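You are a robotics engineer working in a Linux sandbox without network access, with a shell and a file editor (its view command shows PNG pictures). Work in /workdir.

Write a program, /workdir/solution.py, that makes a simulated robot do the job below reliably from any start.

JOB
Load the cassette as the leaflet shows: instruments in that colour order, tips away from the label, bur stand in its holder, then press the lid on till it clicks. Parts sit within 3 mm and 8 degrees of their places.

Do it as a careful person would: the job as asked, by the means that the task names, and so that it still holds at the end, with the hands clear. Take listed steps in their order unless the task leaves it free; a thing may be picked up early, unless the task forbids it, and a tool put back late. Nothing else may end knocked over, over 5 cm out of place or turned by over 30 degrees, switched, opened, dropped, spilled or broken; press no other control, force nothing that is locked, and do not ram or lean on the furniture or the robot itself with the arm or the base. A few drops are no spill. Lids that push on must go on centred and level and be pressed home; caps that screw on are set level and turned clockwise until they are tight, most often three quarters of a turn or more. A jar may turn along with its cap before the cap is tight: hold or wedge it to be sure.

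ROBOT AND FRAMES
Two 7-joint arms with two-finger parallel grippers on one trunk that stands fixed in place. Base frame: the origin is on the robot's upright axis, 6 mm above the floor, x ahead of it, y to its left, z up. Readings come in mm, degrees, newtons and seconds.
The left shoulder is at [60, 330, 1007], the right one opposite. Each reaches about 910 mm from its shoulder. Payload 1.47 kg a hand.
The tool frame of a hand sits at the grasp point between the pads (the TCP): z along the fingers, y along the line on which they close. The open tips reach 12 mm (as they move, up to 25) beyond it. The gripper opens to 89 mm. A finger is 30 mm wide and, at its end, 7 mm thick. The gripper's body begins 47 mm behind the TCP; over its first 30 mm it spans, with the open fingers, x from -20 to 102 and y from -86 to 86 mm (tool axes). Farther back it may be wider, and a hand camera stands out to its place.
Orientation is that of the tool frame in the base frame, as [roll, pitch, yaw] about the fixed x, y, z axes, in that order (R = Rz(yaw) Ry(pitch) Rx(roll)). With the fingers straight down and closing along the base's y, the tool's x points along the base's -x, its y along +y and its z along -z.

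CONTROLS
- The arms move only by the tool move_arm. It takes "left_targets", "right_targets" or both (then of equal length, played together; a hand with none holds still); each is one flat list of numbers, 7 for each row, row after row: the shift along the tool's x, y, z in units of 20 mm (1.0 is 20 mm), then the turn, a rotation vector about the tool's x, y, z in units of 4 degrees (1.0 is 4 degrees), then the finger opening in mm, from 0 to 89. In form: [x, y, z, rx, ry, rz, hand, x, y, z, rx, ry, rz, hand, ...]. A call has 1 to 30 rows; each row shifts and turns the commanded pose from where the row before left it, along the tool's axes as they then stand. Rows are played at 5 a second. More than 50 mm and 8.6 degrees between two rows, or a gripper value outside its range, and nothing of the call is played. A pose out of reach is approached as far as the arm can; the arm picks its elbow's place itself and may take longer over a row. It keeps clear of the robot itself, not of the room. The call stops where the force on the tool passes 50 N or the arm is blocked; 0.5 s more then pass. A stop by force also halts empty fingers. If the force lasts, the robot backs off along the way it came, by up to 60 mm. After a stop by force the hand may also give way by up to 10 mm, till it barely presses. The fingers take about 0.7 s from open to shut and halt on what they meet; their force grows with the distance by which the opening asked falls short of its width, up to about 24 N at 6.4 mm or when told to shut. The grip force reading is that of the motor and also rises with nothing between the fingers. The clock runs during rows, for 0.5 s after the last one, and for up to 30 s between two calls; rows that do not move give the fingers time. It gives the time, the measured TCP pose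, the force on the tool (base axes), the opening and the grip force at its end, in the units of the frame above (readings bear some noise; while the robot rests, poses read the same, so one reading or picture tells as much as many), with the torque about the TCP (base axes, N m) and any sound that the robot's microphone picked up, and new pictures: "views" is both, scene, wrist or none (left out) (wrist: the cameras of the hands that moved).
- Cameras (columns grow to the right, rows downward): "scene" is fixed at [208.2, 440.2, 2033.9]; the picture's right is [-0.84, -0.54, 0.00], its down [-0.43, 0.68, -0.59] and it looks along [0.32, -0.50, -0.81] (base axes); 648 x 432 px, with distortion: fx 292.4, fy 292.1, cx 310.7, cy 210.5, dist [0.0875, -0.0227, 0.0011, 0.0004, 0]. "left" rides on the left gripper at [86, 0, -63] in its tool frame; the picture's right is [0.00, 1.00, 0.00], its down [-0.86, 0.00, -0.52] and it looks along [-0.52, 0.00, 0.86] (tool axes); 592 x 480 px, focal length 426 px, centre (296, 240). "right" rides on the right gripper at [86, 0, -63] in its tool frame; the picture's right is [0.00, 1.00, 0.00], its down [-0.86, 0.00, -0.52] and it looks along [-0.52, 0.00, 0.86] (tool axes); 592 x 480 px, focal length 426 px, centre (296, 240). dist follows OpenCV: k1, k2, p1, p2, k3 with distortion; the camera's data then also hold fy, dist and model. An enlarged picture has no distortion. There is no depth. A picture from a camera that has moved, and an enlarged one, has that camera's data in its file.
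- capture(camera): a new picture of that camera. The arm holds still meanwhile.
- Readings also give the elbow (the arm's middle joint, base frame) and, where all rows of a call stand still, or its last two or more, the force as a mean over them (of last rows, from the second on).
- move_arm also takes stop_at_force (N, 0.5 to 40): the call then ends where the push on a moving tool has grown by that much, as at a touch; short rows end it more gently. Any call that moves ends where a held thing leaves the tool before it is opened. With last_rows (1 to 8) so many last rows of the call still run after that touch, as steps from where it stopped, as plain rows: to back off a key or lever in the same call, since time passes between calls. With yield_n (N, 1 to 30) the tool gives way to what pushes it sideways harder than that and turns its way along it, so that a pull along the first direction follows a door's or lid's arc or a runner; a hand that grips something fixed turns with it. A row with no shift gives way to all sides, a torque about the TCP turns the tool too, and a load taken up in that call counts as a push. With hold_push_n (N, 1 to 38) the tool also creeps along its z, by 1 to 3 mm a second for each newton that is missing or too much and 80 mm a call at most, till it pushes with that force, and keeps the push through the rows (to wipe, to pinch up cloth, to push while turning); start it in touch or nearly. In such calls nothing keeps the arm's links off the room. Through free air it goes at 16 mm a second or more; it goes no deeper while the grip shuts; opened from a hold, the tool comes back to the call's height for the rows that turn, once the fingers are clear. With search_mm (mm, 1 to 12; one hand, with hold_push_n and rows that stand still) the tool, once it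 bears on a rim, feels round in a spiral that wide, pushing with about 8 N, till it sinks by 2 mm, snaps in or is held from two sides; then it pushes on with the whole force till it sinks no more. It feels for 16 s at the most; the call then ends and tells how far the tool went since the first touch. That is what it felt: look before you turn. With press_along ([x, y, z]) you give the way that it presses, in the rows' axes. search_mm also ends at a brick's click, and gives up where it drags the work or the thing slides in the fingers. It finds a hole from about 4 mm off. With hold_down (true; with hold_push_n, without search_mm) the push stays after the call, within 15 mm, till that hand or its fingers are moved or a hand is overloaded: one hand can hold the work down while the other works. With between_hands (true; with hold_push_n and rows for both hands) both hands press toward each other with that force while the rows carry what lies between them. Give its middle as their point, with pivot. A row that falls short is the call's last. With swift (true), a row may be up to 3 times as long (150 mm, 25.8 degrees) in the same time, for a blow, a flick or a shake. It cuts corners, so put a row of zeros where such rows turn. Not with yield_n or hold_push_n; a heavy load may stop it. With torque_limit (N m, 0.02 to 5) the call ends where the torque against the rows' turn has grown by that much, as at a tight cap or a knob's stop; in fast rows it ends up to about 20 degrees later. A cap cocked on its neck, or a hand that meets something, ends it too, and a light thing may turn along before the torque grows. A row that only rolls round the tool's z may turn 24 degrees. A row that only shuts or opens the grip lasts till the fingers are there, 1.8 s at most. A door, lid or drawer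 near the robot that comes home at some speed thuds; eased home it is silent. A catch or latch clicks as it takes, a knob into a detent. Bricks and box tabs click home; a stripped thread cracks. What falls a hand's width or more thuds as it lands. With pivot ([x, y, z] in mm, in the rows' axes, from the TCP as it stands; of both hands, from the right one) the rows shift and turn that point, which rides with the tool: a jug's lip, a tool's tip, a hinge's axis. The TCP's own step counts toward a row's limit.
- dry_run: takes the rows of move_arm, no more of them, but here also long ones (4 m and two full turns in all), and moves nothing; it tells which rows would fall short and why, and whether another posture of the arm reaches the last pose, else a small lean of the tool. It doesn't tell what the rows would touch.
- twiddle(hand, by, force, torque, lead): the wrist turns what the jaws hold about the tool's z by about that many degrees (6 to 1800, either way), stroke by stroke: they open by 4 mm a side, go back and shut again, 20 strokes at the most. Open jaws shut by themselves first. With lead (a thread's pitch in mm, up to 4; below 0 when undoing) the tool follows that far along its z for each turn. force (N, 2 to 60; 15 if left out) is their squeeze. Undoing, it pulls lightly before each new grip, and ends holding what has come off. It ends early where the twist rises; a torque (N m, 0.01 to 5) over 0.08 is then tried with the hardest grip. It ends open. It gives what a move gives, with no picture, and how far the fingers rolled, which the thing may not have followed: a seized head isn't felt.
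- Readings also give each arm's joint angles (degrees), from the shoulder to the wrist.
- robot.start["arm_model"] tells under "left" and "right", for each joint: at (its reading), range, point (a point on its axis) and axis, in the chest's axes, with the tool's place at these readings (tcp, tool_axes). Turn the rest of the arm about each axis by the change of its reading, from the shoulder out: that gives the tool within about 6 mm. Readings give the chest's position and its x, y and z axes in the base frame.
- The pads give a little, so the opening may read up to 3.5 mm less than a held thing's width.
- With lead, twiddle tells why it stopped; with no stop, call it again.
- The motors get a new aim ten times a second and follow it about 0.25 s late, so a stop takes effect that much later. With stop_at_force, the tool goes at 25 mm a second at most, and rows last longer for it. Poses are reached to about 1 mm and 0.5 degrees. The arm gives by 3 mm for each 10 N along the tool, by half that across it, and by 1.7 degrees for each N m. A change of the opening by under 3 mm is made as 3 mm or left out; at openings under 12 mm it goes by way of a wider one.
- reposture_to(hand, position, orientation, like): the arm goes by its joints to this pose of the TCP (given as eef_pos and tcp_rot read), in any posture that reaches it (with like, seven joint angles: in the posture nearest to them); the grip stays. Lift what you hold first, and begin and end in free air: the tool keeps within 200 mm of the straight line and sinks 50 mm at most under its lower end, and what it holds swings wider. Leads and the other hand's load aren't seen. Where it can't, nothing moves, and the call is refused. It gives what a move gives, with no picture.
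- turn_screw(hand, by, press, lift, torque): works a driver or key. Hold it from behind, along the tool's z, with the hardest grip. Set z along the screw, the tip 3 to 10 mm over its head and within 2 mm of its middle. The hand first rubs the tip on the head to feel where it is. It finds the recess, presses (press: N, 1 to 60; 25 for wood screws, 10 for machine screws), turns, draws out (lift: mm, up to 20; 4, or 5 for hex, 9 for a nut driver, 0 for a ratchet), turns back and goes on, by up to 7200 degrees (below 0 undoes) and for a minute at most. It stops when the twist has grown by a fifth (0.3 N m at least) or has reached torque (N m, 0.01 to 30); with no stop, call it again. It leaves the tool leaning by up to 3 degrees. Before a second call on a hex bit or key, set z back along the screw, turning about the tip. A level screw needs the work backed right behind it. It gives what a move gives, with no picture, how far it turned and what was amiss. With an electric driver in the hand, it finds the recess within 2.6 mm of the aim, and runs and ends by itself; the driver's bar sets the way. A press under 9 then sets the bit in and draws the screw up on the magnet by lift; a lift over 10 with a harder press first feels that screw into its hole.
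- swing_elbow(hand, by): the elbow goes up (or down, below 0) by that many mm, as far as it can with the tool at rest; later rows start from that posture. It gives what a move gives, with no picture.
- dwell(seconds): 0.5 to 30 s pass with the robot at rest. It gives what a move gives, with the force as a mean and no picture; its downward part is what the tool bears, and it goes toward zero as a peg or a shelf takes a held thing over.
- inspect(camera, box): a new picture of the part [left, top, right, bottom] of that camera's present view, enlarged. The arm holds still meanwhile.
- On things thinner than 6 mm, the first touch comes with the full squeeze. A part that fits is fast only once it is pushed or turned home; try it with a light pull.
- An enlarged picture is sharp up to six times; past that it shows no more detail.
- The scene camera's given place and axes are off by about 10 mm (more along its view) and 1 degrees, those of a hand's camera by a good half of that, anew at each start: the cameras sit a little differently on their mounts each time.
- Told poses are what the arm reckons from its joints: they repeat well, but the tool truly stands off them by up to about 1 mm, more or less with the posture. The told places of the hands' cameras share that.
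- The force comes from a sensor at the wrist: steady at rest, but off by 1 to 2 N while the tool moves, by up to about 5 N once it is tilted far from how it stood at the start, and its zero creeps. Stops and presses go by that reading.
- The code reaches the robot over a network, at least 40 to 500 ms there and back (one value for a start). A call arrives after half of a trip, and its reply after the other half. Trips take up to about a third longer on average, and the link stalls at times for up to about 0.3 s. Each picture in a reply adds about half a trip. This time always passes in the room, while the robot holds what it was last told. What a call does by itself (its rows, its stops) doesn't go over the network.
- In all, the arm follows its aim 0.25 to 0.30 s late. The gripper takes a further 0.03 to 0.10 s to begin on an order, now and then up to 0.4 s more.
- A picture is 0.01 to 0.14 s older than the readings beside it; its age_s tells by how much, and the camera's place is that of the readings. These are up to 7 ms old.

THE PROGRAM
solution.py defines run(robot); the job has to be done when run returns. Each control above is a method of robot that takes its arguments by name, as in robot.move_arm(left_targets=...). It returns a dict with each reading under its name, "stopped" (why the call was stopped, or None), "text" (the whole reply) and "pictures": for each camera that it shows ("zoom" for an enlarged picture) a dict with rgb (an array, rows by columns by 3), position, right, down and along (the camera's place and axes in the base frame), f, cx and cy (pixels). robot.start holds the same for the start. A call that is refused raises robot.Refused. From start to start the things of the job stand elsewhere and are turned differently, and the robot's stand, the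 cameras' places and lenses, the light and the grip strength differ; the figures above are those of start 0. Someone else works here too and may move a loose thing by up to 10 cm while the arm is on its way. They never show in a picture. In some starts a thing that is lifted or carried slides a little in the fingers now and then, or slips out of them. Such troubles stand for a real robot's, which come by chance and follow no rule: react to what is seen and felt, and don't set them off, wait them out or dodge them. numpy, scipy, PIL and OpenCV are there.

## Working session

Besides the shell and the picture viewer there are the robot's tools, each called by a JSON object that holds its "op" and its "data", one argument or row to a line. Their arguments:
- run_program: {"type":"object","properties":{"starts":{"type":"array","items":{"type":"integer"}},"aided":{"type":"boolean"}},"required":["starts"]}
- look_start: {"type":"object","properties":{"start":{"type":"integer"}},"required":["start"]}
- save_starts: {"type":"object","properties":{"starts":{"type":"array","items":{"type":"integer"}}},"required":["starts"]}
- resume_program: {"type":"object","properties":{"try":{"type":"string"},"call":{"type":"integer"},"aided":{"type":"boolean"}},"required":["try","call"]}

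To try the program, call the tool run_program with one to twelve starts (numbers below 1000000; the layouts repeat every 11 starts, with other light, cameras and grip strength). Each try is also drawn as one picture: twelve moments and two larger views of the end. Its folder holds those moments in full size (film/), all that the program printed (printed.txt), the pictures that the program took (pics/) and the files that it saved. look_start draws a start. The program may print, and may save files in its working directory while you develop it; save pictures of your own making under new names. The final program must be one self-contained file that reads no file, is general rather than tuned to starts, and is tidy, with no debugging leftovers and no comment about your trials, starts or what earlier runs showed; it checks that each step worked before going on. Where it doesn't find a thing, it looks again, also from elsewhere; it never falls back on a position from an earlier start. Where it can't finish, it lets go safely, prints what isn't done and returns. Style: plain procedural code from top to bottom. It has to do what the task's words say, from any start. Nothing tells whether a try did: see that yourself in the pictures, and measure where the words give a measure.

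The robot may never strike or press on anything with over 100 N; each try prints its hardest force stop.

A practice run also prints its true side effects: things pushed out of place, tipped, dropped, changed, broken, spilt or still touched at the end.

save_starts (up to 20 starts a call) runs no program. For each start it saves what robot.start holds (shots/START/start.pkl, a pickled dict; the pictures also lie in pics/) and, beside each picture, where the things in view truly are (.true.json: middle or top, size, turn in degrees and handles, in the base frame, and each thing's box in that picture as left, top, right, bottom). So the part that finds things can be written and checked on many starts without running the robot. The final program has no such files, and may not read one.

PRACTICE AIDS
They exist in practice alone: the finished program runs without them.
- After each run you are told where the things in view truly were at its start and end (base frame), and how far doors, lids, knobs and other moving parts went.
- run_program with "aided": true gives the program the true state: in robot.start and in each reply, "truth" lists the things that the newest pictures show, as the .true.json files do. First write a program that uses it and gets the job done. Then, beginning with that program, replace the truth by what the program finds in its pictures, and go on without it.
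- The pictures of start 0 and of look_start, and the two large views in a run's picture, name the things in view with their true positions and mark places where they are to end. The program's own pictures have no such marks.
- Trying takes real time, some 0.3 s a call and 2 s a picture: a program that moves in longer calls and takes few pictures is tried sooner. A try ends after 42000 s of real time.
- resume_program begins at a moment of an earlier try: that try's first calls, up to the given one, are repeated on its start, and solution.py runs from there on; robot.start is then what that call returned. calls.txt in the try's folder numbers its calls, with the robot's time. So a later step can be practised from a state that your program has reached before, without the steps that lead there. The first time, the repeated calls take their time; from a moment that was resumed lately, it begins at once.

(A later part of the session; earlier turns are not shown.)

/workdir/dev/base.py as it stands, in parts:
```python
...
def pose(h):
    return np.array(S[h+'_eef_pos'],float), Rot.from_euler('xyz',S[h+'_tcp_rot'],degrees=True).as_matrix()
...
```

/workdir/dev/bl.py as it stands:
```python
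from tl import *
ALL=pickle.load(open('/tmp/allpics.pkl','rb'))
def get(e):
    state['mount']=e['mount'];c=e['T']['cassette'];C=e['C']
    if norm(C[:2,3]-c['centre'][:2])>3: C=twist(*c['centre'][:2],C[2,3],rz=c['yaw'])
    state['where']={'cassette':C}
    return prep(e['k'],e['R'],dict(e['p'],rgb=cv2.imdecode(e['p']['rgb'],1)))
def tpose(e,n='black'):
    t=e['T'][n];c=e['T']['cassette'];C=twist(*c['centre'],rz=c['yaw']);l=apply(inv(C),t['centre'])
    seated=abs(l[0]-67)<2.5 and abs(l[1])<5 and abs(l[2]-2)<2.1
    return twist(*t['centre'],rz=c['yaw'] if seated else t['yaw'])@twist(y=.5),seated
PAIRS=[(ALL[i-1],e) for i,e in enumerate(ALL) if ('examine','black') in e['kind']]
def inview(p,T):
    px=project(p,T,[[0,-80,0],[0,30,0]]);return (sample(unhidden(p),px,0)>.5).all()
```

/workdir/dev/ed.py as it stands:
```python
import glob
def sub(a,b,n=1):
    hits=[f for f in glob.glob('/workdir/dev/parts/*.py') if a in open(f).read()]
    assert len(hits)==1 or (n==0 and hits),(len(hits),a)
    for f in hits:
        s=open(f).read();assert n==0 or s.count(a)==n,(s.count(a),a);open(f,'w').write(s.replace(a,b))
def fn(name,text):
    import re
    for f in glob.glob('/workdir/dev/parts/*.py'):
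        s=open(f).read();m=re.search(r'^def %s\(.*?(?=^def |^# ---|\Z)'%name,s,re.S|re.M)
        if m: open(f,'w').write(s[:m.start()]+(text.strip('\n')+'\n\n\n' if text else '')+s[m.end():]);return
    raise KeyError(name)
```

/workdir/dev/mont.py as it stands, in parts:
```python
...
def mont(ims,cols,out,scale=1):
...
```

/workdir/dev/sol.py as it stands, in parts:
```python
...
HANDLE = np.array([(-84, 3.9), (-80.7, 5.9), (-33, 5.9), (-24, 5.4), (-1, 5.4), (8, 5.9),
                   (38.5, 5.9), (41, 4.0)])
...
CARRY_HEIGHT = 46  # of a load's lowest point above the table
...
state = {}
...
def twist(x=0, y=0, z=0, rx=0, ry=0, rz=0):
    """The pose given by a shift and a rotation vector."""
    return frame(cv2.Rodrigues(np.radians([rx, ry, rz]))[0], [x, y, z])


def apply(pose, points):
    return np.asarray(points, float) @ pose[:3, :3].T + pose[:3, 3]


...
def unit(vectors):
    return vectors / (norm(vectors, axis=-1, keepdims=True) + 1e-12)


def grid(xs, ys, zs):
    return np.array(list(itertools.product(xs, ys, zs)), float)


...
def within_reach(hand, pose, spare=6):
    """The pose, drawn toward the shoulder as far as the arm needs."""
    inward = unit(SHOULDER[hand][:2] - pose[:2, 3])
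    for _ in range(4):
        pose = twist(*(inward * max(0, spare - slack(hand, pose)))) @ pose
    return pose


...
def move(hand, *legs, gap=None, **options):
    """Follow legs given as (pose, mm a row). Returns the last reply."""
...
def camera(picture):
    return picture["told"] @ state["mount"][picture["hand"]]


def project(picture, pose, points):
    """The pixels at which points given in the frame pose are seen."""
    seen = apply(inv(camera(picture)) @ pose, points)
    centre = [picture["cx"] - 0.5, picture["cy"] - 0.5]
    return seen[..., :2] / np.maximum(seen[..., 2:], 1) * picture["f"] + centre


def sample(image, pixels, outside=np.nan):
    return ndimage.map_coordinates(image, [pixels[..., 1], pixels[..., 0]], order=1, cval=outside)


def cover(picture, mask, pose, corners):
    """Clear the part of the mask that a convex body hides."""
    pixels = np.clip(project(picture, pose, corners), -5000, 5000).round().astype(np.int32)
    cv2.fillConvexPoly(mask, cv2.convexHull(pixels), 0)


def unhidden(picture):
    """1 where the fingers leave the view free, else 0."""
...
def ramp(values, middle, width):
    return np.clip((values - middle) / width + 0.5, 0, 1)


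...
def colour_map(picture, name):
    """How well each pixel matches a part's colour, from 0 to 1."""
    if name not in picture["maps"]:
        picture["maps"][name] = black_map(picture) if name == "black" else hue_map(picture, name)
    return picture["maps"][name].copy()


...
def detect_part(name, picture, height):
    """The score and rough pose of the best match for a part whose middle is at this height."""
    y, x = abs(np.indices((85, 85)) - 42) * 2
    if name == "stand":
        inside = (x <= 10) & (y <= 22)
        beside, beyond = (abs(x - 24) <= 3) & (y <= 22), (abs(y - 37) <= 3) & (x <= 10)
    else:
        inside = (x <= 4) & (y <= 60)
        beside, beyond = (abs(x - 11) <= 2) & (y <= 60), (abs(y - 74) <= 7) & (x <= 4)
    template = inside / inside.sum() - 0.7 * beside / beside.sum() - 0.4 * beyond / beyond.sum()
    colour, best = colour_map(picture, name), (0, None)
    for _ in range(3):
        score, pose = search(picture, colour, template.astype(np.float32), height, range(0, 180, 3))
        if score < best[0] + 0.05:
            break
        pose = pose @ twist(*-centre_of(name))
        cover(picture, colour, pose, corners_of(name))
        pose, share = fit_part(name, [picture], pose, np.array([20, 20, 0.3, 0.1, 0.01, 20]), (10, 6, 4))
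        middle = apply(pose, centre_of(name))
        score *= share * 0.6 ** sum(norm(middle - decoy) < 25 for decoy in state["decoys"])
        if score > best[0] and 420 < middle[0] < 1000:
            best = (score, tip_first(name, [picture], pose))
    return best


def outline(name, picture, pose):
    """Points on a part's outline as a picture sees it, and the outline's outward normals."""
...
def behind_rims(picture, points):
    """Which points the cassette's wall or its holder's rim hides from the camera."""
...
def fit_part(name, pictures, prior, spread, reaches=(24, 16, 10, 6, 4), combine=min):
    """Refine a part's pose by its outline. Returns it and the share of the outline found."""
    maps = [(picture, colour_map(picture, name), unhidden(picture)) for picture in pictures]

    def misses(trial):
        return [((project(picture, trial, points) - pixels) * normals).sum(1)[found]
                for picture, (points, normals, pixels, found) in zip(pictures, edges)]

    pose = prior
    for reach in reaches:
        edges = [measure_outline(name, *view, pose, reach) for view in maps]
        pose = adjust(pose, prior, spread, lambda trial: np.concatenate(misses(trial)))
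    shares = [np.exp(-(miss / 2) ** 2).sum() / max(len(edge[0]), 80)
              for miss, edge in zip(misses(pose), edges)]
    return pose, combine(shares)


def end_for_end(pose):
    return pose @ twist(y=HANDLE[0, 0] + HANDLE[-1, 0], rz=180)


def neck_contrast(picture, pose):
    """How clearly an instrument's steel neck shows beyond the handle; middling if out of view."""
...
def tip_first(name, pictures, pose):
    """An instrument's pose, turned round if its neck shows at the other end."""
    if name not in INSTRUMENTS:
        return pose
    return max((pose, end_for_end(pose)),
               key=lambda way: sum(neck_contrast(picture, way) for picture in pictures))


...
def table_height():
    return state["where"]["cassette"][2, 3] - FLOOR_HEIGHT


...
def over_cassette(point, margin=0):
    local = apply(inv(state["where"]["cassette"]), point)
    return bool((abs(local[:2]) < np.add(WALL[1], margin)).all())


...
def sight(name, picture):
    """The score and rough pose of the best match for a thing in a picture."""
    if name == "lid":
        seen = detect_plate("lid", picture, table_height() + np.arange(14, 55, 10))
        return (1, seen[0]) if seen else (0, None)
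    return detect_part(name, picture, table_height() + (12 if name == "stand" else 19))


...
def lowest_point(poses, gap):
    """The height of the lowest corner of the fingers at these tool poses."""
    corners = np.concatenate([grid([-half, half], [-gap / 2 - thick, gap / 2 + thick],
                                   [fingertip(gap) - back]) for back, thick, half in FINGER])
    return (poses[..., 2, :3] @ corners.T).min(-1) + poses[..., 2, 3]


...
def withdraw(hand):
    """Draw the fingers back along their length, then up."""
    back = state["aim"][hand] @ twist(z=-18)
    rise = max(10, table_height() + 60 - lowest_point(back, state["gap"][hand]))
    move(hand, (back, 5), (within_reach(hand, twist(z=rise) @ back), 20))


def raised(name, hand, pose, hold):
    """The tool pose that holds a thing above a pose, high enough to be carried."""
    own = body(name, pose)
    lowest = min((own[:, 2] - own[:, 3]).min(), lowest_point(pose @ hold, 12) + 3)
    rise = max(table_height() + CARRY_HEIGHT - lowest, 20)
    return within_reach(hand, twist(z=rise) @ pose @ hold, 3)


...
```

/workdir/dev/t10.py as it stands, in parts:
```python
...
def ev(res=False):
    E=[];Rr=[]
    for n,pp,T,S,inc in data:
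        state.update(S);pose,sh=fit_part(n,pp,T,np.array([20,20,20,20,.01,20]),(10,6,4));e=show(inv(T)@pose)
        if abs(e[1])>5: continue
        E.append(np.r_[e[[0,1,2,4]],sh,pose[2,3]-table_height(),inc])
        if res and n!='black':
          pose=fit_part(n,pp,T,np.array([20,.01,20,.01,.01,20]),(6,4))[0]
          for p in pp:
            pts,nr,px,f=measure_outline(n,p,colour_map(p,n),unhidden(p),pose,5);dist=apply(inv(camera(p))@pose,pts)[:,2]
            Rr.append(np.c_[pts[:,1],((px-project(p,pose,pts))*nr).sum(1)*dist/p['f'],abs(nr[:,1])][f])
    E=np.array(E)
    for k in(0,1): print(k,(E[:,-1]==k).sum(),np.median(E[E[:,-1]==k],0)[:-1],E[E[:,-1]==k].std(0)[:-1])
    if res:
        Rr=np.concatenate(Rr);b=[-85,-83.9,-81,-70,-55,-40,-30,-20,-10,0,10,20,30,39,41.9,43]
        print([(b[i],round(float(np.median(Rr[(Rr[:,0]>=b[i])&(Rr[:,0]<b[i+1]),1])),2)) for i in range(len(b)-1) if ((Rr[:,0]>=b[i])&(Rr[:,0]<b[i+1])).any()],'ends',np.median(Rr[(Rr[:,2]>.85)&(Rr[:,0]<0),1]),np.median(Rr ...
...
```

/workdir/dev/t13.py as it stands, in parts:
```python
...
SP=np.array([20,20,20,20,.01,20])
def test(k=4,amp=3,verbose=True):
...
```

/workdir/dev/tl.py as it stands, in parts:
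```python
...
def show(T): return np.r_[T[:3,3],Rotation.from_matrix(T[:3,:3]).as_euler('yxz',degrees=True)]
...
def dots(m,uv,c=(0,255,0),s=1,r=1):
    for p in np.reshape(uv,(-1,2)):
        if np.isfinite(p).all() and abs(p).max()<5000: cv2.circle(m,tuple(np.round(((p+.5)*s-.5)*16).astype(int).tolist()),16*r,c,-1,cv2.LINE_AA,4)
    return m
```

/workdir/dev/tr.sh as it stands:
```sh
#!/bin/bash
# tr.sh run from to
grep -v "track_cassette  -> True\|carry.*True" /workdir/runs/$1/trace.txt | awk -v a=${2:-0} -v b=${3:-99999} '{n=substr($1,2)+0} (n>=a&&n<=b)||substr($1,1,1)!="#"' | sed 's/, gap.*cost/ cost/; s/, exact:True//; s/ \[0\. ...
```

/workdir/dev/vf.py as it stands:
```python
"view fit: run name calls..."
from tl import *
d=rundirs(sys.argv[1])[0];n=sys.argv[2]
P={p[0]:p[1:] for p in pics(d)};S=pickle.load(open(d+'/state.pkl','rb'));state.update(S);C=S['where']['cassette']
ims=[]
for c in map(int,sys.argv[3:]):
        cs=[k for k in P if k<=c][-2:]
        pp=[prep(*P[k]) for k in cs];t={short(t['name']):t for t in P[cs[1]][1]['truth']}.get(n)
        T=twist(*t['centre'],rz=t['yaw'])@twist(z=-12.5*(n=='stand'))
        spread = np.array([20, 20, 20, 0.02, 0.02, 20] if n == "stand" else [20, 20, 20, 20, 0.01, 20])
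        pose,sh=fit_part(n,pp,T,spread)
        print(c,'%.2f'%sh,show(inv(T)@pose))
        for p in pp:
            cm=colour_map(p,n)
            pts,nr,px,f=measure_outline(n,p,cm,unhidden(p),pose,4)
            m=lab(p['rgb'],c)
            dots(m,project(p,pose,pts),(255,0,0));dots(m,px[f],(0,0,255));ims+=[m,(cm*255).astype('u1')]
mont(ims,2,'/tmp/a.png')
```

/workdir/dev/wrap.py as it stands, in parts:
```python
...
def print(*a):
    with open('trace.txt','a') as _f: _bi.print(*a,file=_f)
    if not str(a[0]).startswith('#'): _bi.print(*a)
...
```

```bash
cd /workdir/dev; cat > t14.py <<'EOF'
from t13 import *
P=dict(c=10,k=3,cap=.2,thr=.12,win=1.6,band=2,logc=0,gate=1,ecap=1.)
def mo(name, picture, colour, free, pose, reach):
    points, normals = outline(name, picture, pose)
    pixels = project(picture, pose, points)
    visible = sample(free, pixels + 4 * normals, 0) > 0.5
    visible &= ~behind_rims(picture, apply(pose, points))
    points, normals, pixels = points[visible], normals[visible], pixels[visible]
    offsets = np.arange(-reach - 4, reach + 4.1, 0.5)
    probes = pixels[:, None] + offsets[:, None] * normals[:, None]
    rgb = np.dstack([sample(channel, probes) for channel in cv2.split(picture["balanced"])])
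    v=rgb.mean(2);match=-np.log(v+P['c']);k=P['k']
    fall = np.nan_to_num((match[:, 8-k:-8-k] - match[:, 8+k:len(offsets)-8+k])*ramp(v[:,2:-14],90,-50))
    contrast = np.nan_to_num(np.maximum(-np.gradient(match if P.get('logc',1) else -v, axis=1),0))[:, 8:-8]
    offsets = offsets[8:-8]
    merit = np.tanh(np.maximum(fall, 0)/P['cap']) * (1 - 0.1 * abs(offsets) / reach)
    if P['gate']:
        r=6*picture['f']/norm(apply(inv(camera(picture)),pose[:3,3]))
        merit*=np.mean([sample(colour,probes[:,8:-8]-d*r*normals[:,None],0) for d in (.25,.5,1,1.5,1.75)],0)**P['gate']
    ends=project(picture,pose,[[0,-84,0],[0,41,0]]);ax=unit(ends[1]-ends[0]);side=normals@[ax[1],-ax[0]];u=(points[:,1]+84)/125
    sh=grid(offsets[::2],offsets[::2],[0])[:,:2]@(np.array([1-u,u])*side)
    rows=np.arange(len(merit))
    tot=merit[rows,np.clip(np.round(2*(sh+reach)).astype(int),0,len(offsets)-1)].sum(1)
    band=np.where(abs(side)>.95,P['band'],reach*2)
    merit=merit*np.exp(-((offsets-sh[tot.argmax()][:,None])/band[:,None])**2)*np.where(abs(side)>.95,1,0)[:,None]+merit*np.sqrt(contrast)*(abs(side)<=.95)[:,None]
    best = merit.argmax(1)
    weights = np.maximum(contrast - 0.6 * contrast[rows, best, None], 0)
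    weights = weights * (abs(offsets - offsets[best, None]) < P['win']) + 1e-12
    shift = (weights * offsets).sum(1) / weights.sum(1)
    return points, normals, pixels + shift[:, None] * normals, (fall[rows, best] > P['thr'])&(merit[rows,best]>.1)
sol.measure_outline=mo
if __name__=='__main__':
  B=dict(P);test(3)
  for ch in [dict(gate=0),dict(gate=2),dict(logc=1),dict(k=2),dict(cap=.1),dict(cap=.5),dict(band=1.2),dict(win=2.6)]:
    P.clear();P.update(B,**ch);print(ch);test(2,verbose=False)
EOF
python3 t14.py
```

```text
011_start2 242 [ 0.75  0.38  2.03  0.83 -0.2   0.75] spread 0.3 0.75
011_start2 296 [ 0.74 -0.55  1.09  0.49  0.1   0.79] spread 0.2 0.79
011_start2 302 [ 0.09 -0.92 -0.62 -0.45  0.43  0.8 ] spread 0.0 0.8
011_start2 308 [ 0.25 -0.82 -0.21 -0.23  0.33  0.83] spread 0.0 0.83
011_start2 314 [ 0.46 -0.44  0.72  0.11  0.2   0.8 ] spread 0.1 0.8
011_start2 320 [0.74 0.09 2.04 1.01 0.15 0.74] spread 0.6 0.74
011_start2 350 [ 0.54 -0.52  0.55  0.05  0.12  0.85] spread 0.0 0.85
013_start0 336 [-0.45 -0.29 -0.1  -0.42  0.59  0.79] spread 0.0 0.79
013_start4 208 [-0.16 -0.4  -0.02  0.14 -0.21  0.76] spread 0.4 0.76
015_start5 516 [-0.15  0.51  2.7   1.35 -0.15  0.64] spread 0.1 0.64
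015_start8 481 [ 0.35  0.59  0.24 -0.46 -0.07  0.91] spread 0.0 0.91
015_start8 511 [ 0.36  0.08  0.61 -0.26  0.14  0.9 ] spread 0.0 0.9
015_start8 541 [ 0.44  0.74  0.36 -0.28 -0.23  0.89] spread 0.0 0.89
016_start1 284 [-0.01  0.83  0.31  0.03  0.41  0.87] spread 0.0 0.87
016_start1 452 [ 0.06  1.    0.48 -0.09  0.43  0.82] spread 0.0 0.81
016_start2 255 [-0.17 -0.41  1.19  0.54  0.03  0.76] spread 0.3 0.76
016_start3 202 [0.19 0.12 1.15 0.45 0.05 0.81] spread 0.3 0.8
016_start6 236 [-0.25  0.19  0.59  0.01 -0.62  0.72] spread 0.0 0.72
016_start6 241 [-0.31  0.13 -0.07 -0.14 -0.63  0.82] spread 0.0 0.82
016_start6 376 [-0.4  -0.63  0.68 -0.04 -0.07  0.67] spread 0.1 0.67
016_start7 216 [-0.39 -0.23  0.27  0.3   0.3   0.63] spread 0.0 0.63
016_start8 196 [-0.31  1.03  1.02  0.25  0.49  0.83] spread 0.0 0.83
016_start9 199 [-0.38  1.03  1.98  1.08  0.23  0.64] spread 0.1 0.64
016_start9 214 [-0.35  1.1   3.24  1.71  0.1   0.6 ] spread 0.7 0.58
016_start10 200 [-0.21  0.49  1.06 -0.23  0.32  0.72] spread 14.7 0.67
0 42 med [ 0.22  0.14  0.16  0.14 -0.06  0.94] p95 [0.71 0.93 1.51 0.34 0.63] share [0.71 0.91]
1 75 med [-0.01  0.13  0.61  0.05  0.12  0.79] p95 [0.74 1.03 2.73 1.36 0.62] share [0.58 0.64]
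{'gate': 0}
0 28 med [ 0.22  0.14  0.17  0.14 -0.06  0.94] p95 [0.71 0.94 1.41 0.33 0.6 ] share [0.72 0.9 ]
1 50 med [0.13 0.09 0.57 0.17 0.11 0.78] p95 [ 8.88  8.02 26.91  2.29  1.28] share [0.52 0.62]
{'gate': 2}
0 28 med [ 0.24  0.12  0.16  0.13 -0.06  0.94] p95 [0.71 0.92 1.41 0.35 0.62] share [0.71 0.91]
1 50 med [0.01 0.12 0.62 0.04 0.14 0.78] p95 [0.79 1.04 2.48 1.21 0.62] share [0.6  0.64]
{'logc': 1}
0 28 med [ 0.11 -0.13 -0.11  0.32  0.01  0.88] p95 [0.7  0.87 1.39 0.57 0.66] share [0.73 0.82]
1 50 med [-0.01  0.01  0.62  0.32  0.13  0.79] p95 [0.6  0.89 2.39 1.32 0.59] share [0.6  0.62]
{'k': 2}
0 28 med [ 0.22  0.13  0.14  0.13 -0.06  0.94] p95 [0.71 0.92 1.37 0.35 0.59] share [0.7 0.9]
1 50 med [0.01 0.12 0.54 0.04 0.15 0.78] p95 [0.8  1.03 2.03 1.06 0.62] share [0.59 0.62]
{'cap': 0.1}
0 28 med [ 0.21  0.14  0.19  0.16 -0.06  0.94] p95 [0.71 0.93 1.41 0.35 0.61] share [0.71 0.91]
1 50 med [0.08 0.13 0.69 0.04 0.21 0.8 ] p95 [0.69 1.04 2.6  1.1  0.62] share [0.58 0.65]
{'cap': 0.5}
0 28 med [ 0.22  0.12  0.13  0.13 -0.06  0.93] p95 [0.71 0.92 1.39 0.32 0.59] share [0.7  0.89]
1 50 med [0.02 0.11 0.57 0.11 0.12 0.79] p95 [0.78 1.05 2.39 1.25 0.63] share [0.59 0.62]
{'band': 1.2}
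0 28 med [ 0.21  0.14  0.19  0.13 -0.06  0.94] p95 [0.71 0.93 1.48 0.35 0.61] share [0.7  0.91]
1 50 med [-0.01  0.13  0.59  0.05  0.13  0.8 ] p95 [0.76 1.08 2.35 1.17 0.62] share [0.6  0.64]
{'win': 2.6}
0 28 med [ 0.22  0.12  0.17  0.14 -0.06  0.93] p95 [0.71 0.93 1.38 0.32 0.59] share [0.68 0.9 ]
1 50 med [-0.03  0.14  0.6   0.12  0.11  0.73] p95 [0.74 1.06 2.82 1.4  0.63] share [0.48 0.59]
```

```bash
cd /workdir/dev; cat > t15.py <<'EOF'
from t14 import *
P.update(k=2)
rng=np.random.default_rng(1);ims=[]
for run,c,s,pp,T,W,M in D:
    state['where']=W;state['mount']=M;bad=0
    for i in range(8):
        d=rng.uniform(-1,1,6)*[4,4,5,1,0,3]
        pose,sh=sol.fit_part('black',pp,T@twist(*d),SP);e=show(inv(T)@pose)
        if norm(e[:3])>4.5:
            print(run,c,s,d,e,sh);bad+=1
            if bad==1 and len(ims)<8:
              for p in pp:
                pts,nr,px,f=mo('black',p,colour_map(p,'black'),unhidden(p),pose,4)
                m=lab(np.clip((p['rgb']/255.)**.6*290,0,255).astype('u1'),c);dots(m,project(p,pose,pts),(255,0,0));dots(m,px[f],(0,0,255));ims.append(m)
mont(ims,4,'/tmp/a.png',.7)
EOF
python3 t15.py
```

```text
016_start6 361 False [ 0.41 -2.52 -4.09 -0.86  0.    0.77] [ -3.53   0.72 -15.26   0.03   2.37  -1.1 ] 0.5434153500275161
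016_start6 361 False [ 1.28 -2.68 -3.41  0.81  0.    1.32] [ -3.72   0.7  -15.82   0.04   1.61  -0.85] 0.5413863219620567
016_start6 361 False [ 2.13 -3.91 -2.95  0.2   0.    1.95] [ -3.43   0.75 -14.97   0.08   2.71  -1.21] 0.5332331278035691
016_start6 376 True [-0.11  3.69 -3.56  0.1   0.    1.32] [ -4.17   3.05 -15.67   0.03   1.67  -0.93] 0.6160204243423844
016_start6 376 True [ 0.27  2.91 -4.28  0.32 -0.   -1.65] [ -4.04   3.19 -15.38  -0.01   2.31  -1.15] 0.5987720035029446
016_start10 200 True [ 2.35  1.56 -3.23 -0.95  0.   -2.1 ] [ -3.87   3.23 -13.97  -0.03   1.48  -0.26] 0.6760262006908334
016_start10 200 True [-1.64 -0.19 -2.49  0.87 -0.    0.37] [ -3.79   3.28 -14.     0.01   1.18  -0.31] 0.6656028030372193
016_start10 200 True [ 3.78  1.37 -1.14  0.51 -0.   -2.38] [ -3.9    3.22 -14.09  -0.02   1.35  -0.23] 0.6749138172163603
016_start10 200 True [ 3.53 -0.32 -3.77 -0.5  -0.    0.67] [ -3.8    3.22 -13.68   0.01   1.75  -0.41] 0.6781398246008332
016_start10 200 True [-1.14 -0.51 -2.06  0.46  0.   -0.97] [ -3.81   3.29 -14.03  -0.01   1.18  -0.31] 0.6656706116730283
016_start10 200 True [-3.34  0.69 -4.53 -0.03  0.    2.71] [ -3.86   3.16 -13.95   0.03   1.03  -0.15] 0.683795769256977
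```

View /tmp/a.png

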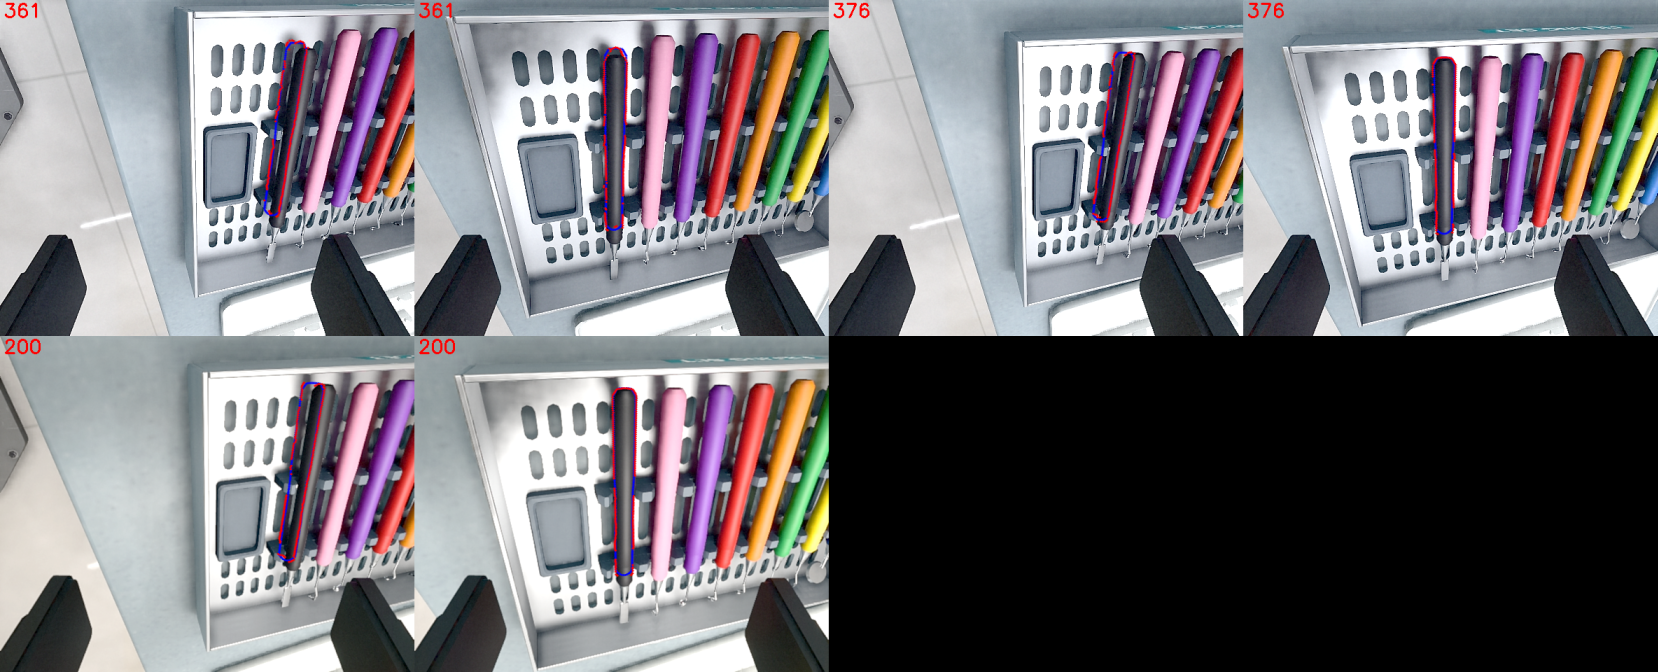

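```bash
cd /workdir/dev; cat > t14.py <<'EOF'
from t13 import *
P=dict(k=2,cap=.25,thr=.1,win=1.6,band=1.5,lam=3,rc=.3,gate=1)
def mo(name, picture, colour, free, pose, reach):
    points, normals = outline(name, picture, pose)
    pixels = project(picture, pose, points)
    visible = sample(free, pixels + 4 * normals, 0) > 0.5
    visible &= ~behind_rims(picture, apply(pose, points))
    points, normals, pixels = points[visible], normals[visible], pixels[visible]
    offsets = np.arange(-reach, reach + .1, 0.5)
    out=normals[:,None]
    probes = pixels[:, None] + offsets[:, None] * out
    g=picture['grey'];shade=np.log(g+10);k=P['k']/2
    rise=np.nan_to_num(sample(shade,probes+k*out)-sample(shade,probes-k*out))
    contrast=np.maximum(np.nan_to_num(sample(g,probes+.5*out)-sample(g,probes-.5*out)),0)
    ends=project(picture,pose,[[0,-84,0],[0,41,0]]);ax=unit(ends[1]-ends[0]);side=normals@[ax[1],-ax[0]];u=(points[:,1]+84)/125
    r=6*picture['f']/apply(inv(camera(picture))@pose,points)[:,2,None,None]
    inner=np.array([probes-d*r*out for d in (.3,.6,1)])
    dark=sample(colour,inner,0).mean(0)
    rough=np.tanh(abs(sample(shade,inner+.4*r*ax,0)-sample(shade,inner-.4*r*ax,0))/P['rc']).mean(0)
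    merit = np.tanh(np.maximum(rise, 0)/P['cap']) * (1 - 0.1 * abs(offsets) / reach)*dark**P['gate']
    sh=grid(offsets[::2],offsets[::2],[0])[:,:2]@(np.array([1-u,u])*side)
    rows=np.arange(len(merit));lat=abs(side)>.95
    tot=((merit-P['lam']*rough)[rows,np.clip(np.round(2*(sh+reach)).astype(int),0,len(offsets)-1)]*lat).sum(1)
    merit=merit*np.where(lat[:,None],np.exp(-((offsets-sh[tot.argmax()][:,None])/P['band'])**2),np.sqrt(contrast))
    best = merit.argmax(1)
    weights = np.maximum(contrast - 0.6 * contrast[rows, best, None], 0)
    weights = weights * (abs(offsets - offsets[best, None]) < P['win']) + 1e-12
    shift = (weights * offsets).sum(1) / weights.sum(1)
    return points, normals, pixels + shift[:, None] * normals, (rise[rows, best] > P['thr'])&(merit[rows,best]>.1)&(~lat|(rough[rows,best]<.5))
sol.measure_outline=mo
def hard(k=5):
    rng=np.random.default_rng(1);bad=[];E=[]
    for run,c,s,pp,T,W,M in D:
        if not s: continue
        state['where']=W;state['mount']=M
        for i in range(k):
            d=rng.uniform(-1,1,6)*[4,4,5,1,0,3]
            pose,sh=sol.fit_part('black',pp,T@twist(*d),SP);e=show(inv(T)@pose)
            if norm(e[:3])>4.5: bad.append((run[1:3]+run[9:],c,round(float(sh),2)))
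            else: E.append(np.r_[e[[0,1,2,4,5]],sh])
    B=np.array(E);print(len(bad),set(bad),'med',np.median(B,0),'p95',np.percentile(abs(B[:,:5]),95,0),'share',np.percentile(B[:,5],[0,10]))
if __name__=='__main__':
  B=dict(P)
  for ch in [{},dict(gate=0),dict(gate=.5),dict(lam=1),dict(lam=8),dict(cap=.5)]:
    P.clear();P.update(B,**ch);print(ch);hard()
EOF
python3 t14.py
```

```text
{}
0 set() med [-0.03  0.15  0.55  0.1   0.09  0.75] p95 [0.75 1.03 2.45 1.3  0.6 ] share [0.53 0.58]
{'gate': 0}
0 set() med [-0.04  0.13  0.57  0.14  0.12  0.73] p95 [0.82 1.03 2.47 1.32 0.6 ] share [0.53 0.58]
{'gate': 0.5}
0 set() med [-0.04  0.15  0.57  0.13  0.11  0.74] p95 [0.77 1.03 2.44 1.26 0.6 ] share [0.53 0.58]
{'lam': 1}
0 set() med [-0.03  0.11  0.53  0.08  0.09  0.75] p95 [0.69 1.02 2.49 1.27 0.6 ] share [0.53 0.58]
{'lam': 8}
0 set() med [-0.03  0.15  0.64  0.09  0.12  0.73] p95 [0.77 1.05 2.54 1.28 0.6 ] share [0.52 0.58]
{'cap': 0.5}
0 set() med [-0.04  0.07  0.52  0.1   0.1   0.74] p95 [0.67 1.03 2.4  1.17 0.62] share [0.54 0.56]
```

```bash
cd /workdir/dev; cp -r parts /tmp/parts_016; python3 t10.py 013 016_start9 016_start3; python3 - <<'EOF'
from ed import *
fn('measure_outline','''
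def black_edges(picture, pose, points, normals, probes, offsets):
    """How much speaks for the black handle ending at each probe.

    Shadows and holes are as dark as it is. So its sides are sought together, as two straight
    lines between which the shade stays even along the axis.
    """
    shade = np.log(picture["grey"] + 10)
    butt, neck = project(picture, pose, grid([0], HANDLE[[0, -1], 0], [0]))
    axis = unit(neck - butt)
    radius = 6 * picture["f"] / apply(inv(camera(picture)) @ pose, points)[:, 2, None, None]
    inside = np.array([probes - depth * radius * normals[:, None] for depth in (0.3, 0.6, 1)])
    rough = np.tanh(abs(rise(shade, inside, 0.4 * radius * axis)) / 0.3).mean(0)
    dark = np.sqrt(sample(colour_map(picture, "black"), inside, 0).mean(0))
    edge = np.tanh(np.maximum(rise(shade, probes, normals[:, None]), 0) / 0.3) * dark
    side = normals @ [axis[1], -axis[0]]
    on_side = abs(side) > 0.95
    share = (points[:, 1] - HANDLE[0, 0]) / np.ptp(HANDLE[:, 0])
    lines = grid(offsets[::2], offsets[::2], [0])[:, :2] @ ([1 - share, share] * side)
    votes = (edge - 2 * rough)[np.arange(len(edge)), np.searchsorted(offsets, lines - 0.25)]
    on_line = np.exp(-((offsets - lines[(votes @ on_side).argmax(), :, None]) / 1.5) ** 2)
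    edge *= np.where(on_side[:, None], on_line * (rough < 0.5), 1)
    return np.where(edge > 0.2, edge, 0)


def measure_outline(name, picture, free, pose, reach):
    """Outline points with their normals, the pixels where the part ends, and which were found."""
    points, normals = outline(name, picture, pose)
    pixels = project(picture, pose, points)
    visible = sample(free, pixels + 4 * normals, 0) > 0.5
    visible &= ~behind_rims(picture, apply(pose, points))
    points, normals, pixels = points[visible], normals[visible], pixels[visible]
    offsets = np.arange(-reach, reach + 0.1, 0.5)
    probes = pixels[:, None] + offsets[:, None] * normals[:, None]
    contrast = norm([rise(channel, probes, 0.5 * normals[:, None])
                     for channel in cv2.split(picture["balanced"])], axis=0)
    if name == "black":
        edge, window = black_edges(picture, pose, points, normals, probes, offsets), 1.1
    else:
        fall = -rise(colour_map(picture, name), probes, 3 * normals[:, None])
        edge, window = np.where(fall > 0.25, fall, 0), 2.6
    merit = edge * np.sqrt(contrast) * (1 - 0.3 * abs(offsets) / reach)
    rows, best = np.arange(len(merit)), merit.argmax(1)
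    weights = np.maximum(contrast - 0.6 * contrast[rows, best, None], 0)
    weights = weights * (abs(offsets - offsets[best, None]) < window) + 1e-12
    shift = (weights * offsets).sum(1) / weights.sum(1)
    return points, normals, pixels + shift[:, None] * normals, merit[rows, best] > 0
''')
sub('''    maps = [(picture, colour_map(picture, name), unhidden(picture)) for picture in pictures]
''','''    views = [(picture, unhidden(picture)) for picture in pictures]
''')
sub("for view in maps]","for view in views]")
sub('''def cover(''','''def rise(image, pixels, step):
    """How much an image rises at these pixels, from a step back to a step on."""
    return np.nan_to_num(sample(image, pixels + step) - sample(image, pixels - step))


def cover(''')
sub("    return picture[\"maps\"][name].copy()","    return picture[\"maps\"][name]")
sub("colour, best = colour_map(picture, name), (0, None)","colour, best = colour_map(picture, name).copy(), (0, None)")
sub('''    rise = max(10, table_height() + 60 - lowest_point(back, state["gap"][hand]))
    move(hand, (back, 5), (within_reach(hand, twist(z=rise) @ back), 20))''','''    lift = max(10, table_height() + 60 - lowest_point(back, state["gap"][hand]))
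    move(hand, (back, 5), (within_reach(hand, twist(z=lift) @ back), 20))''')
sub('''    rise = max(table_height() + CARRY_HEIGHT - lowest, 20)
    return within_reach(hand, twist(z=rise) @ pose @ hold, 3)''','''    lift = max(table_height() + CARRY_HEIGHT - lowest, 20)
    return within_reach(hand, twist(z=lift) @ pose @ hold, 3)''')
EOF
sed -i 's/measure_outline(n,p,colour_map(p,n),unhidden/measure_outline(n,p,unhidden/' t10.py; sed -i 's/measure_outline(n,p,cm,unhidden/measure_outline(n,p,unhidden/' vf.py
python3 t10.py 013 016_start9 016_start3
cat >> t13.py <<'EOF'
def hard(k=5):
    rng=np.random.default_rng(1);bad=[];E=[]
    for run,c,s,pp,T,W,M in D:
        if not s: continue
        state['where']=W;state['mount']=M
        for i in range(k):
            d=rng.uniform(-1,1,6)*[4,4,5,1,0,3]
            pose,sh=sol.fit_part('black',pp,T@twist(*d),SP);e=show(inv(T)@pose)
            if norm(e[:3])>4.5: bad.append((run[1:3]+run[9:],c,round(float(sh),2)))
            else: E.append(np.r_[e[[0,1,2,4,5]],sh])
    B=np.array(E);print(len(bad),set(bad),'med',np.median(B,0),'p95',np.percentile(abs(B[:,:5]),95,0),'share',np.percentile(B[:,5],[0,10]))
if __name__=='__main__': hard()
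EOF
python3 t13.py | tail -3
```

```text
0 33 [-0.    0.13  0.11  0.02  0.96 20.06] [0.37 0.6  0.54 0.25 0.06 0.59]
1 35 [-0.09 -0.18  0.39 -0.05  0.89 19.23] [0.35 0.4  0.8  0.27 0.12 0.62]
[(-85, -0.02), (-83.9, 0.04), (-81, -0.02), (-70, -0.0), (-55, 0.03), (-40, -0.02), (-30, -0.01), (-20, 0.05), (-10, 0.04), (0, 0.05), (10, 0.03), (20, -0.1), (30, -0.16), (39, -0.04)] ends -0.026787566628003197 -0.13133407242053313
0 33 [-0.03  0.16  0.11  0.04  0.96 20.17] [0.36 0.6  0.56 0.26 0.02 0.59]
1 35 [-0.09 -0.18  0.39 -0.04  0.89 19.2 ] [0.36 0.4  0.85 0.31 0.1  0.66]
[(-85, -0.02), (-83.9, 0.04), (-81, -0.02), (-70, -0.0), (-55, 0.03), (-40, -0.02), (-30, -0.01), (-20, 0.05), (-10, 0.04), (0, 0.05), (10, 0.03), (20, -0.1), (30, -0.16), (39, -0.04)] ends -0.026787566628022376 -0.13133407242054962
0 56 med [ 0.22  0.13  0.15  0.16 -0.06  0.93] p95 [0.71 0.94 1.27 0.33 0.62] share [0.69 0.9 ]
1 100 med [-0.03  0.12  0.57  0.13  0.06  0.76] p95 [0.83 1.03 2.26 1.26 0.63] share [0.57 0.6 ]
0 set() med [-0.03  0.1   0.57  0.13  0.05  0.76] p95 [0.82 1.03 2.26 1.26 0.63] share [0.57 0.6 ]
```

```bash
cd /workdir/dev; cat > t16.py <<'EOF'
from bl import *
def overviews(maxn=5):
    seen=set();out=[];cnt={}
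    for e in ALL:
        if 'black' not in e['T'] or 'cassette' not in e['T'] or not any(k[0]=='sight' for k in e['kind']): continue
        if e['p']['position'][2]<1100: continue
        t=e['T']['black'];key=(e['run'],tuple(t['centre']),tuple(np.round(np.array(e['p']['position'])/60)))
        if key in seen: continue
        seen.add(key);p=get(e);T,s=tpose(e);vis='black' in e['now'] and inview(p,T) and inview(p,T@twist(rz=180))
        kk=(e['run'],vis,over_cassette(T[:3,3]));cnt[kk]=cnt.get(kk,0)+1
        if cnt[kk]<=(maxn*2 if kk[2] else maxn if not vis else 2): out.append((e,vis,kk[2]))
    return out
if __name__=='__main__':
  R={}
  for e,vis,inc in overviews(3):
    p=get(e);sc,pose=sight('black',p);ok=pose is not None and norm(pose[:2,3]-e['T']['black']['centre'][:2])<12
    near=pose is not None and norm(end_for_end(pose)[:2,3]-e['T']['black']['centre'][:2])<12
    R.setdefault((vis,inc and vis,'ok' if ok else 'rev' if near else 'wrong'),[]).append((round(float(sc),2),e['run'][1:3]+e['run'][9:],e['call']))
  for k in sorted(R): v=sorted(R[k]);print(k,len(v),v[:5] if k[2]=='ok' else v[::-1][:7],'med',v[len(v)//2][0])
EOF
time python3 t16.py
```

```text
(np.False_, False, 'ok') 15 [(0.29, '155', 59), (0.3, '1610', 210), (0.39, '166', 303), (0.43, '166', 273), (0.45, '167', 230)] med 0.63
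(np.False_, False, 'rev') 1 [(0.8, '169', 47)] med 0.8
(np.False_, False, 'wrong') 27 [(0.56, '161', 335), (0.37, '130', 391), (0.25, '130', 258), (0.23, '161', 320), (0.21, '166', 315), (0.21, '161', 323), (0.21, '112', 79)] med 0.12
(np.True_, False, 'ok') 21 [(0.61, '134', 75), (0.62, '155', 114), (0.64, '134', 45), (0.69, '155', 45), (0.79, '112', 151)] med 0.87
(np.True_, np.True_, 'ok') 36 [(0.38, '161', 292), (0.48, '134', 249), (0.48, '134', 255), (0.5, '134', 243), (0.5, '161', 295)] med 0.68
(np.True_, np.True_, 'rev') 1 [(0.65, '155', 471)] med 0.65
real	0m53.899s
user	0m53.598s
sys	0m0.590s
```

```bash
cd /workdir/dev; cat > t17.py <<'EOF'
from bl import *
SP=np.array([20,20,20,20,.01,20]);R=[]
for i,b in enumerate(ALL):
    k=[x for x in b['kind'] if x[0]=='examine' and x[1] in('pink','purple')]
    if not k or 'black' not in b['T']: continue
    pp=[get(ALL[i-1]),get(b)];n=k[0][1]
    if not over_cassette(b['T'][n]['centre']) or over_cassette(b['T']['black']['centre']): continue
    C=state['where']['cassette']
    for x in (67,42 if n=='purple' else 29.5,4.5):
        pose,sh=fit_part('black',pp,C@twist(x,0,13.8),SP);R.append((round(float(sh),2),b['run'][1:3]+b['run'][9:],b['call'],x,show(inv(C)@pose).round(),round(sum(neck_contrast(p,tip_first('black',pp,pose)) for p in pp)/2,2)))
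R.sort(key=lambda r:-r[0]);print(len(R),*R[:6],sep='\n')
for r,c in(('016_start1',335),('013_start0',391),('013_start0',258),('016_start1',292),('013_start4',249)):
    e=[e for e in ALL if e['run']==r and e['call']==c][0];p=get(e);sc,pose=sight('black',p);print(sc,show(pose),neck_contrast(p,pose))
for a,b in PAIRS:
    if b['run'] in('016_start1','016_start7','016_start6'):
        pp=[get(a),get(b)];T,s=tpose(b)
        sc,pose=detect_part('black',pp[1],table_height()+19)
        if pose is None: print(b['call'],None,end='; ');continue
        pose,sh=fit_part('black',pp,pose,SP);print(b['call'],'%.2f %.2f %.0f'%(sc,sh,norm(pose[:3,3]-T[:3,3])),end='; ')
EOF
python3 t17.py
```

```text
102
(0.24, '169', 180, 29.5, array([ 24., -12.,  -6.,   0.,  -2.,   2.]), np.float32(0.65))
(0.2, '155', 442, 4.5, array([-45.,  19., -44.,   9.,  31., -34.]), np.float32(1.25))
(0.17, '166', 191, 42, array([ 40., -11.,  -2.,   0.,  -2.,   1.]), np.float32(0.53))
(0.14, '112', 223, 67, array([62., -1., 25.,  1., 11., -7.]), np.float32(0.87))
(0.13, '134', 170, 67, array([68., -5., 14., -0.,  6.,  2.]), np.float32(0.38))
(0.13, '162', 236, 67, array([75.,  2., 35.,  1., 15., -5.]), np.float32(0.56))
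0.5604994085343928 [ 502.69 -174.17  751.44   -0.     -0.      5.78] 0.35
0.3739740757571481 [748.29 141.36 754.2   -0.    -0.     9.24] 0.48704457
0.24912283928346457 [ 673.6  -165.39  754.14   -0.      0.01 -177.88] 0.35
0.3838725448129914 [637.24 167.77 751.56   0.    -0.   176.61] 0.95894766
0.48386030322864654 [ 691.84 -172.89  763.21   -0.     -0.01  -94.86] 0.6917672
269 0.88 0.93 1; 284 0.54 0.82 1; 300 0.18 0.02 132; 318 0.02 0.00 217; 340 0.05 0.02 437; 358 None; 380 0.14 0.00 356; 404 0.27 0.34 161; 430 0.03 0.02 86; 452 0.42 0.80 1; 476 0.05 0.04 111; 502 0.47 0.56 15; 221 0.93 0.96 1; 236 0.56 0.71 1; 241 0.39 0.83 1; 259 0.52 0.85 1; 281 0.13 0.00 136; 285 0.54 0.77 1; 307 0.12 0.00 114; 327 0.25 0.61 2; 331 0.44 0.65 1; 361 0.56 0.69 2; 376 0.61 0.66 1; 201 0.89 0.94 1; 216 0.45 0.58 1; 228 0.18 0.24 976; 242 0.43 0.56 1; 256 0.13 0.04 326; 270 0.19 0.40 15; 288 0.49 0.00 1; 303 0.09 0.01 155; 325 0.11 0.02 154; 348 0.07 0.04 107; 370 0.46 0.55 2; 396 0.10 0.03 132; 420 0.01 0.00 413; 446 0.48 0.00 1; 467 0.06 0.03 151; 496 0.42 0.56 2; 521 0.09 0.02 156; 550 0.03 0.00 340; 568 0.10 0.02 156; 
```

```bash
cd /workdir/dev; cat > t18.py <<'EOF'
from bl import *
SP=np.array([20,20,20,20,.01,20]);ims=[]
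for a,b in PAIRS:
    if (b['run'],b['call']) in(('016_start1',502),('016_start7',270),('016_start6',259)):
        pp=[get(a),get(b)];T,s=tpose(b)
        sc,pose=detect_part('black',pp[1],table_height()+19);print(show(inv(T)@pose))
        pose,sh=fit_part('black',pp,pose,SP);print(show(inv(T)@pose),sh)
        for p in pp:
                pts,nr,px,f=measure_outline('black',p,unhidden(p),pose,4)
                m=lab(np.clip((p['rgb']/255.)**.6*290,0,255).astype('u1'),b['call']);dots(m,project(p,pose,pts),(255,0,0));dots(m,px[f],(0,0,255));ims.append(m)
mont(ims,2,'/tmp/a.png',.75)
EOF
python3 t18.py; ./tr.sh 016_start6 215 262
```

```text
[-0.79 -4.08  0.38  0.    0.02  0.84]
[-3.06 -8.04 12.51 -0.01 -2.46  0.28] 0.5593990552098326
[-0.15 -1.11 -2.95 -0.   -0.17  1.67]
[ 0.53 -0.05 -0.45  0.13  7.06 -0.42] 0.8473424009205862
[ 0.72 29.74 -0.91 -0.    0.02 -0.15]
[ 0.   15.4   0.35 -0.01 -1.48 -0.87] 0.3971652712151275
#216 examine pink left -> True <640.2 21.0 770.0 0.0 0.1 172.1>
#216 mis pink -> 0.83 
#216 plan black -> (right, {pose:<5.2 -0.0 19.3 180.0 15.0 90.0>, width:12 cost:1.65}, <614.9 24.8 768.9 0.0 0.0 172.2>) 
#221 examine black right -> True <698.7 -240.0 770.3 0.0 -0.1 175.9>
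#221 mis black -> 264.39 
#221 plan black -> (right, {pose:<5.2 -0.0 19.3 180.0 15.0 90.0>, width:12 cost:1.65}, <614.9 24.8 768.9 0.0 0.0 172.2>) 
#226 pick_up black right -> <5.1 0.5 18.9 -179.7 15.0 90.0> 
#230 t=541  row 14 (right hand) F
#230  lower black right -> True 
#232 mis black -> 0.43 
#236 examine black right -> True <614.0 26.5 771.5 -0.0 -2.2 172.6>
#236 mis black -> 2.23 
#236 plan black -> (left, {pose:<5.2 -0.0 19.3 180.0 -15.0 -90.0>, width:12 cost:0.85}, <614.9 25.1 768.8 0.0 0.0 172.0>) 
#241 examine black left -> True <616.3 35.0 769.3 0.0 0.4 171.1>
#241 mis black -> 10.53 
#241 plan black -> (left, {pose:<5.5 -0.4 20.7 -174.0 -15.0 -90.0>, width:12 cost:1.78}, <614.7 24.6 768.9 0.0 0.0 172.2>) 
#246 pick_up black left -> <5.7 0.5 21.3 -173.6 -15.0 -90.0> 
#249 t=580  row 7 (left hand) F
#249  lower black left -> False 
#253 t=588  row 10 (left hand) F
#253  lower black left -> True 
#255 mis black -> 4.11 
#259 examine black left -> False <614.8 24.2 775.6 -0.0 0.6 172.5>
#261 sight black -> (0.25, <751.8 -3.2 767.3 -0.0 0.0 171.7>) 
The cassette is loaded and its lid has clicked home.
END t 1102.6 calls 467 cpu 72
```

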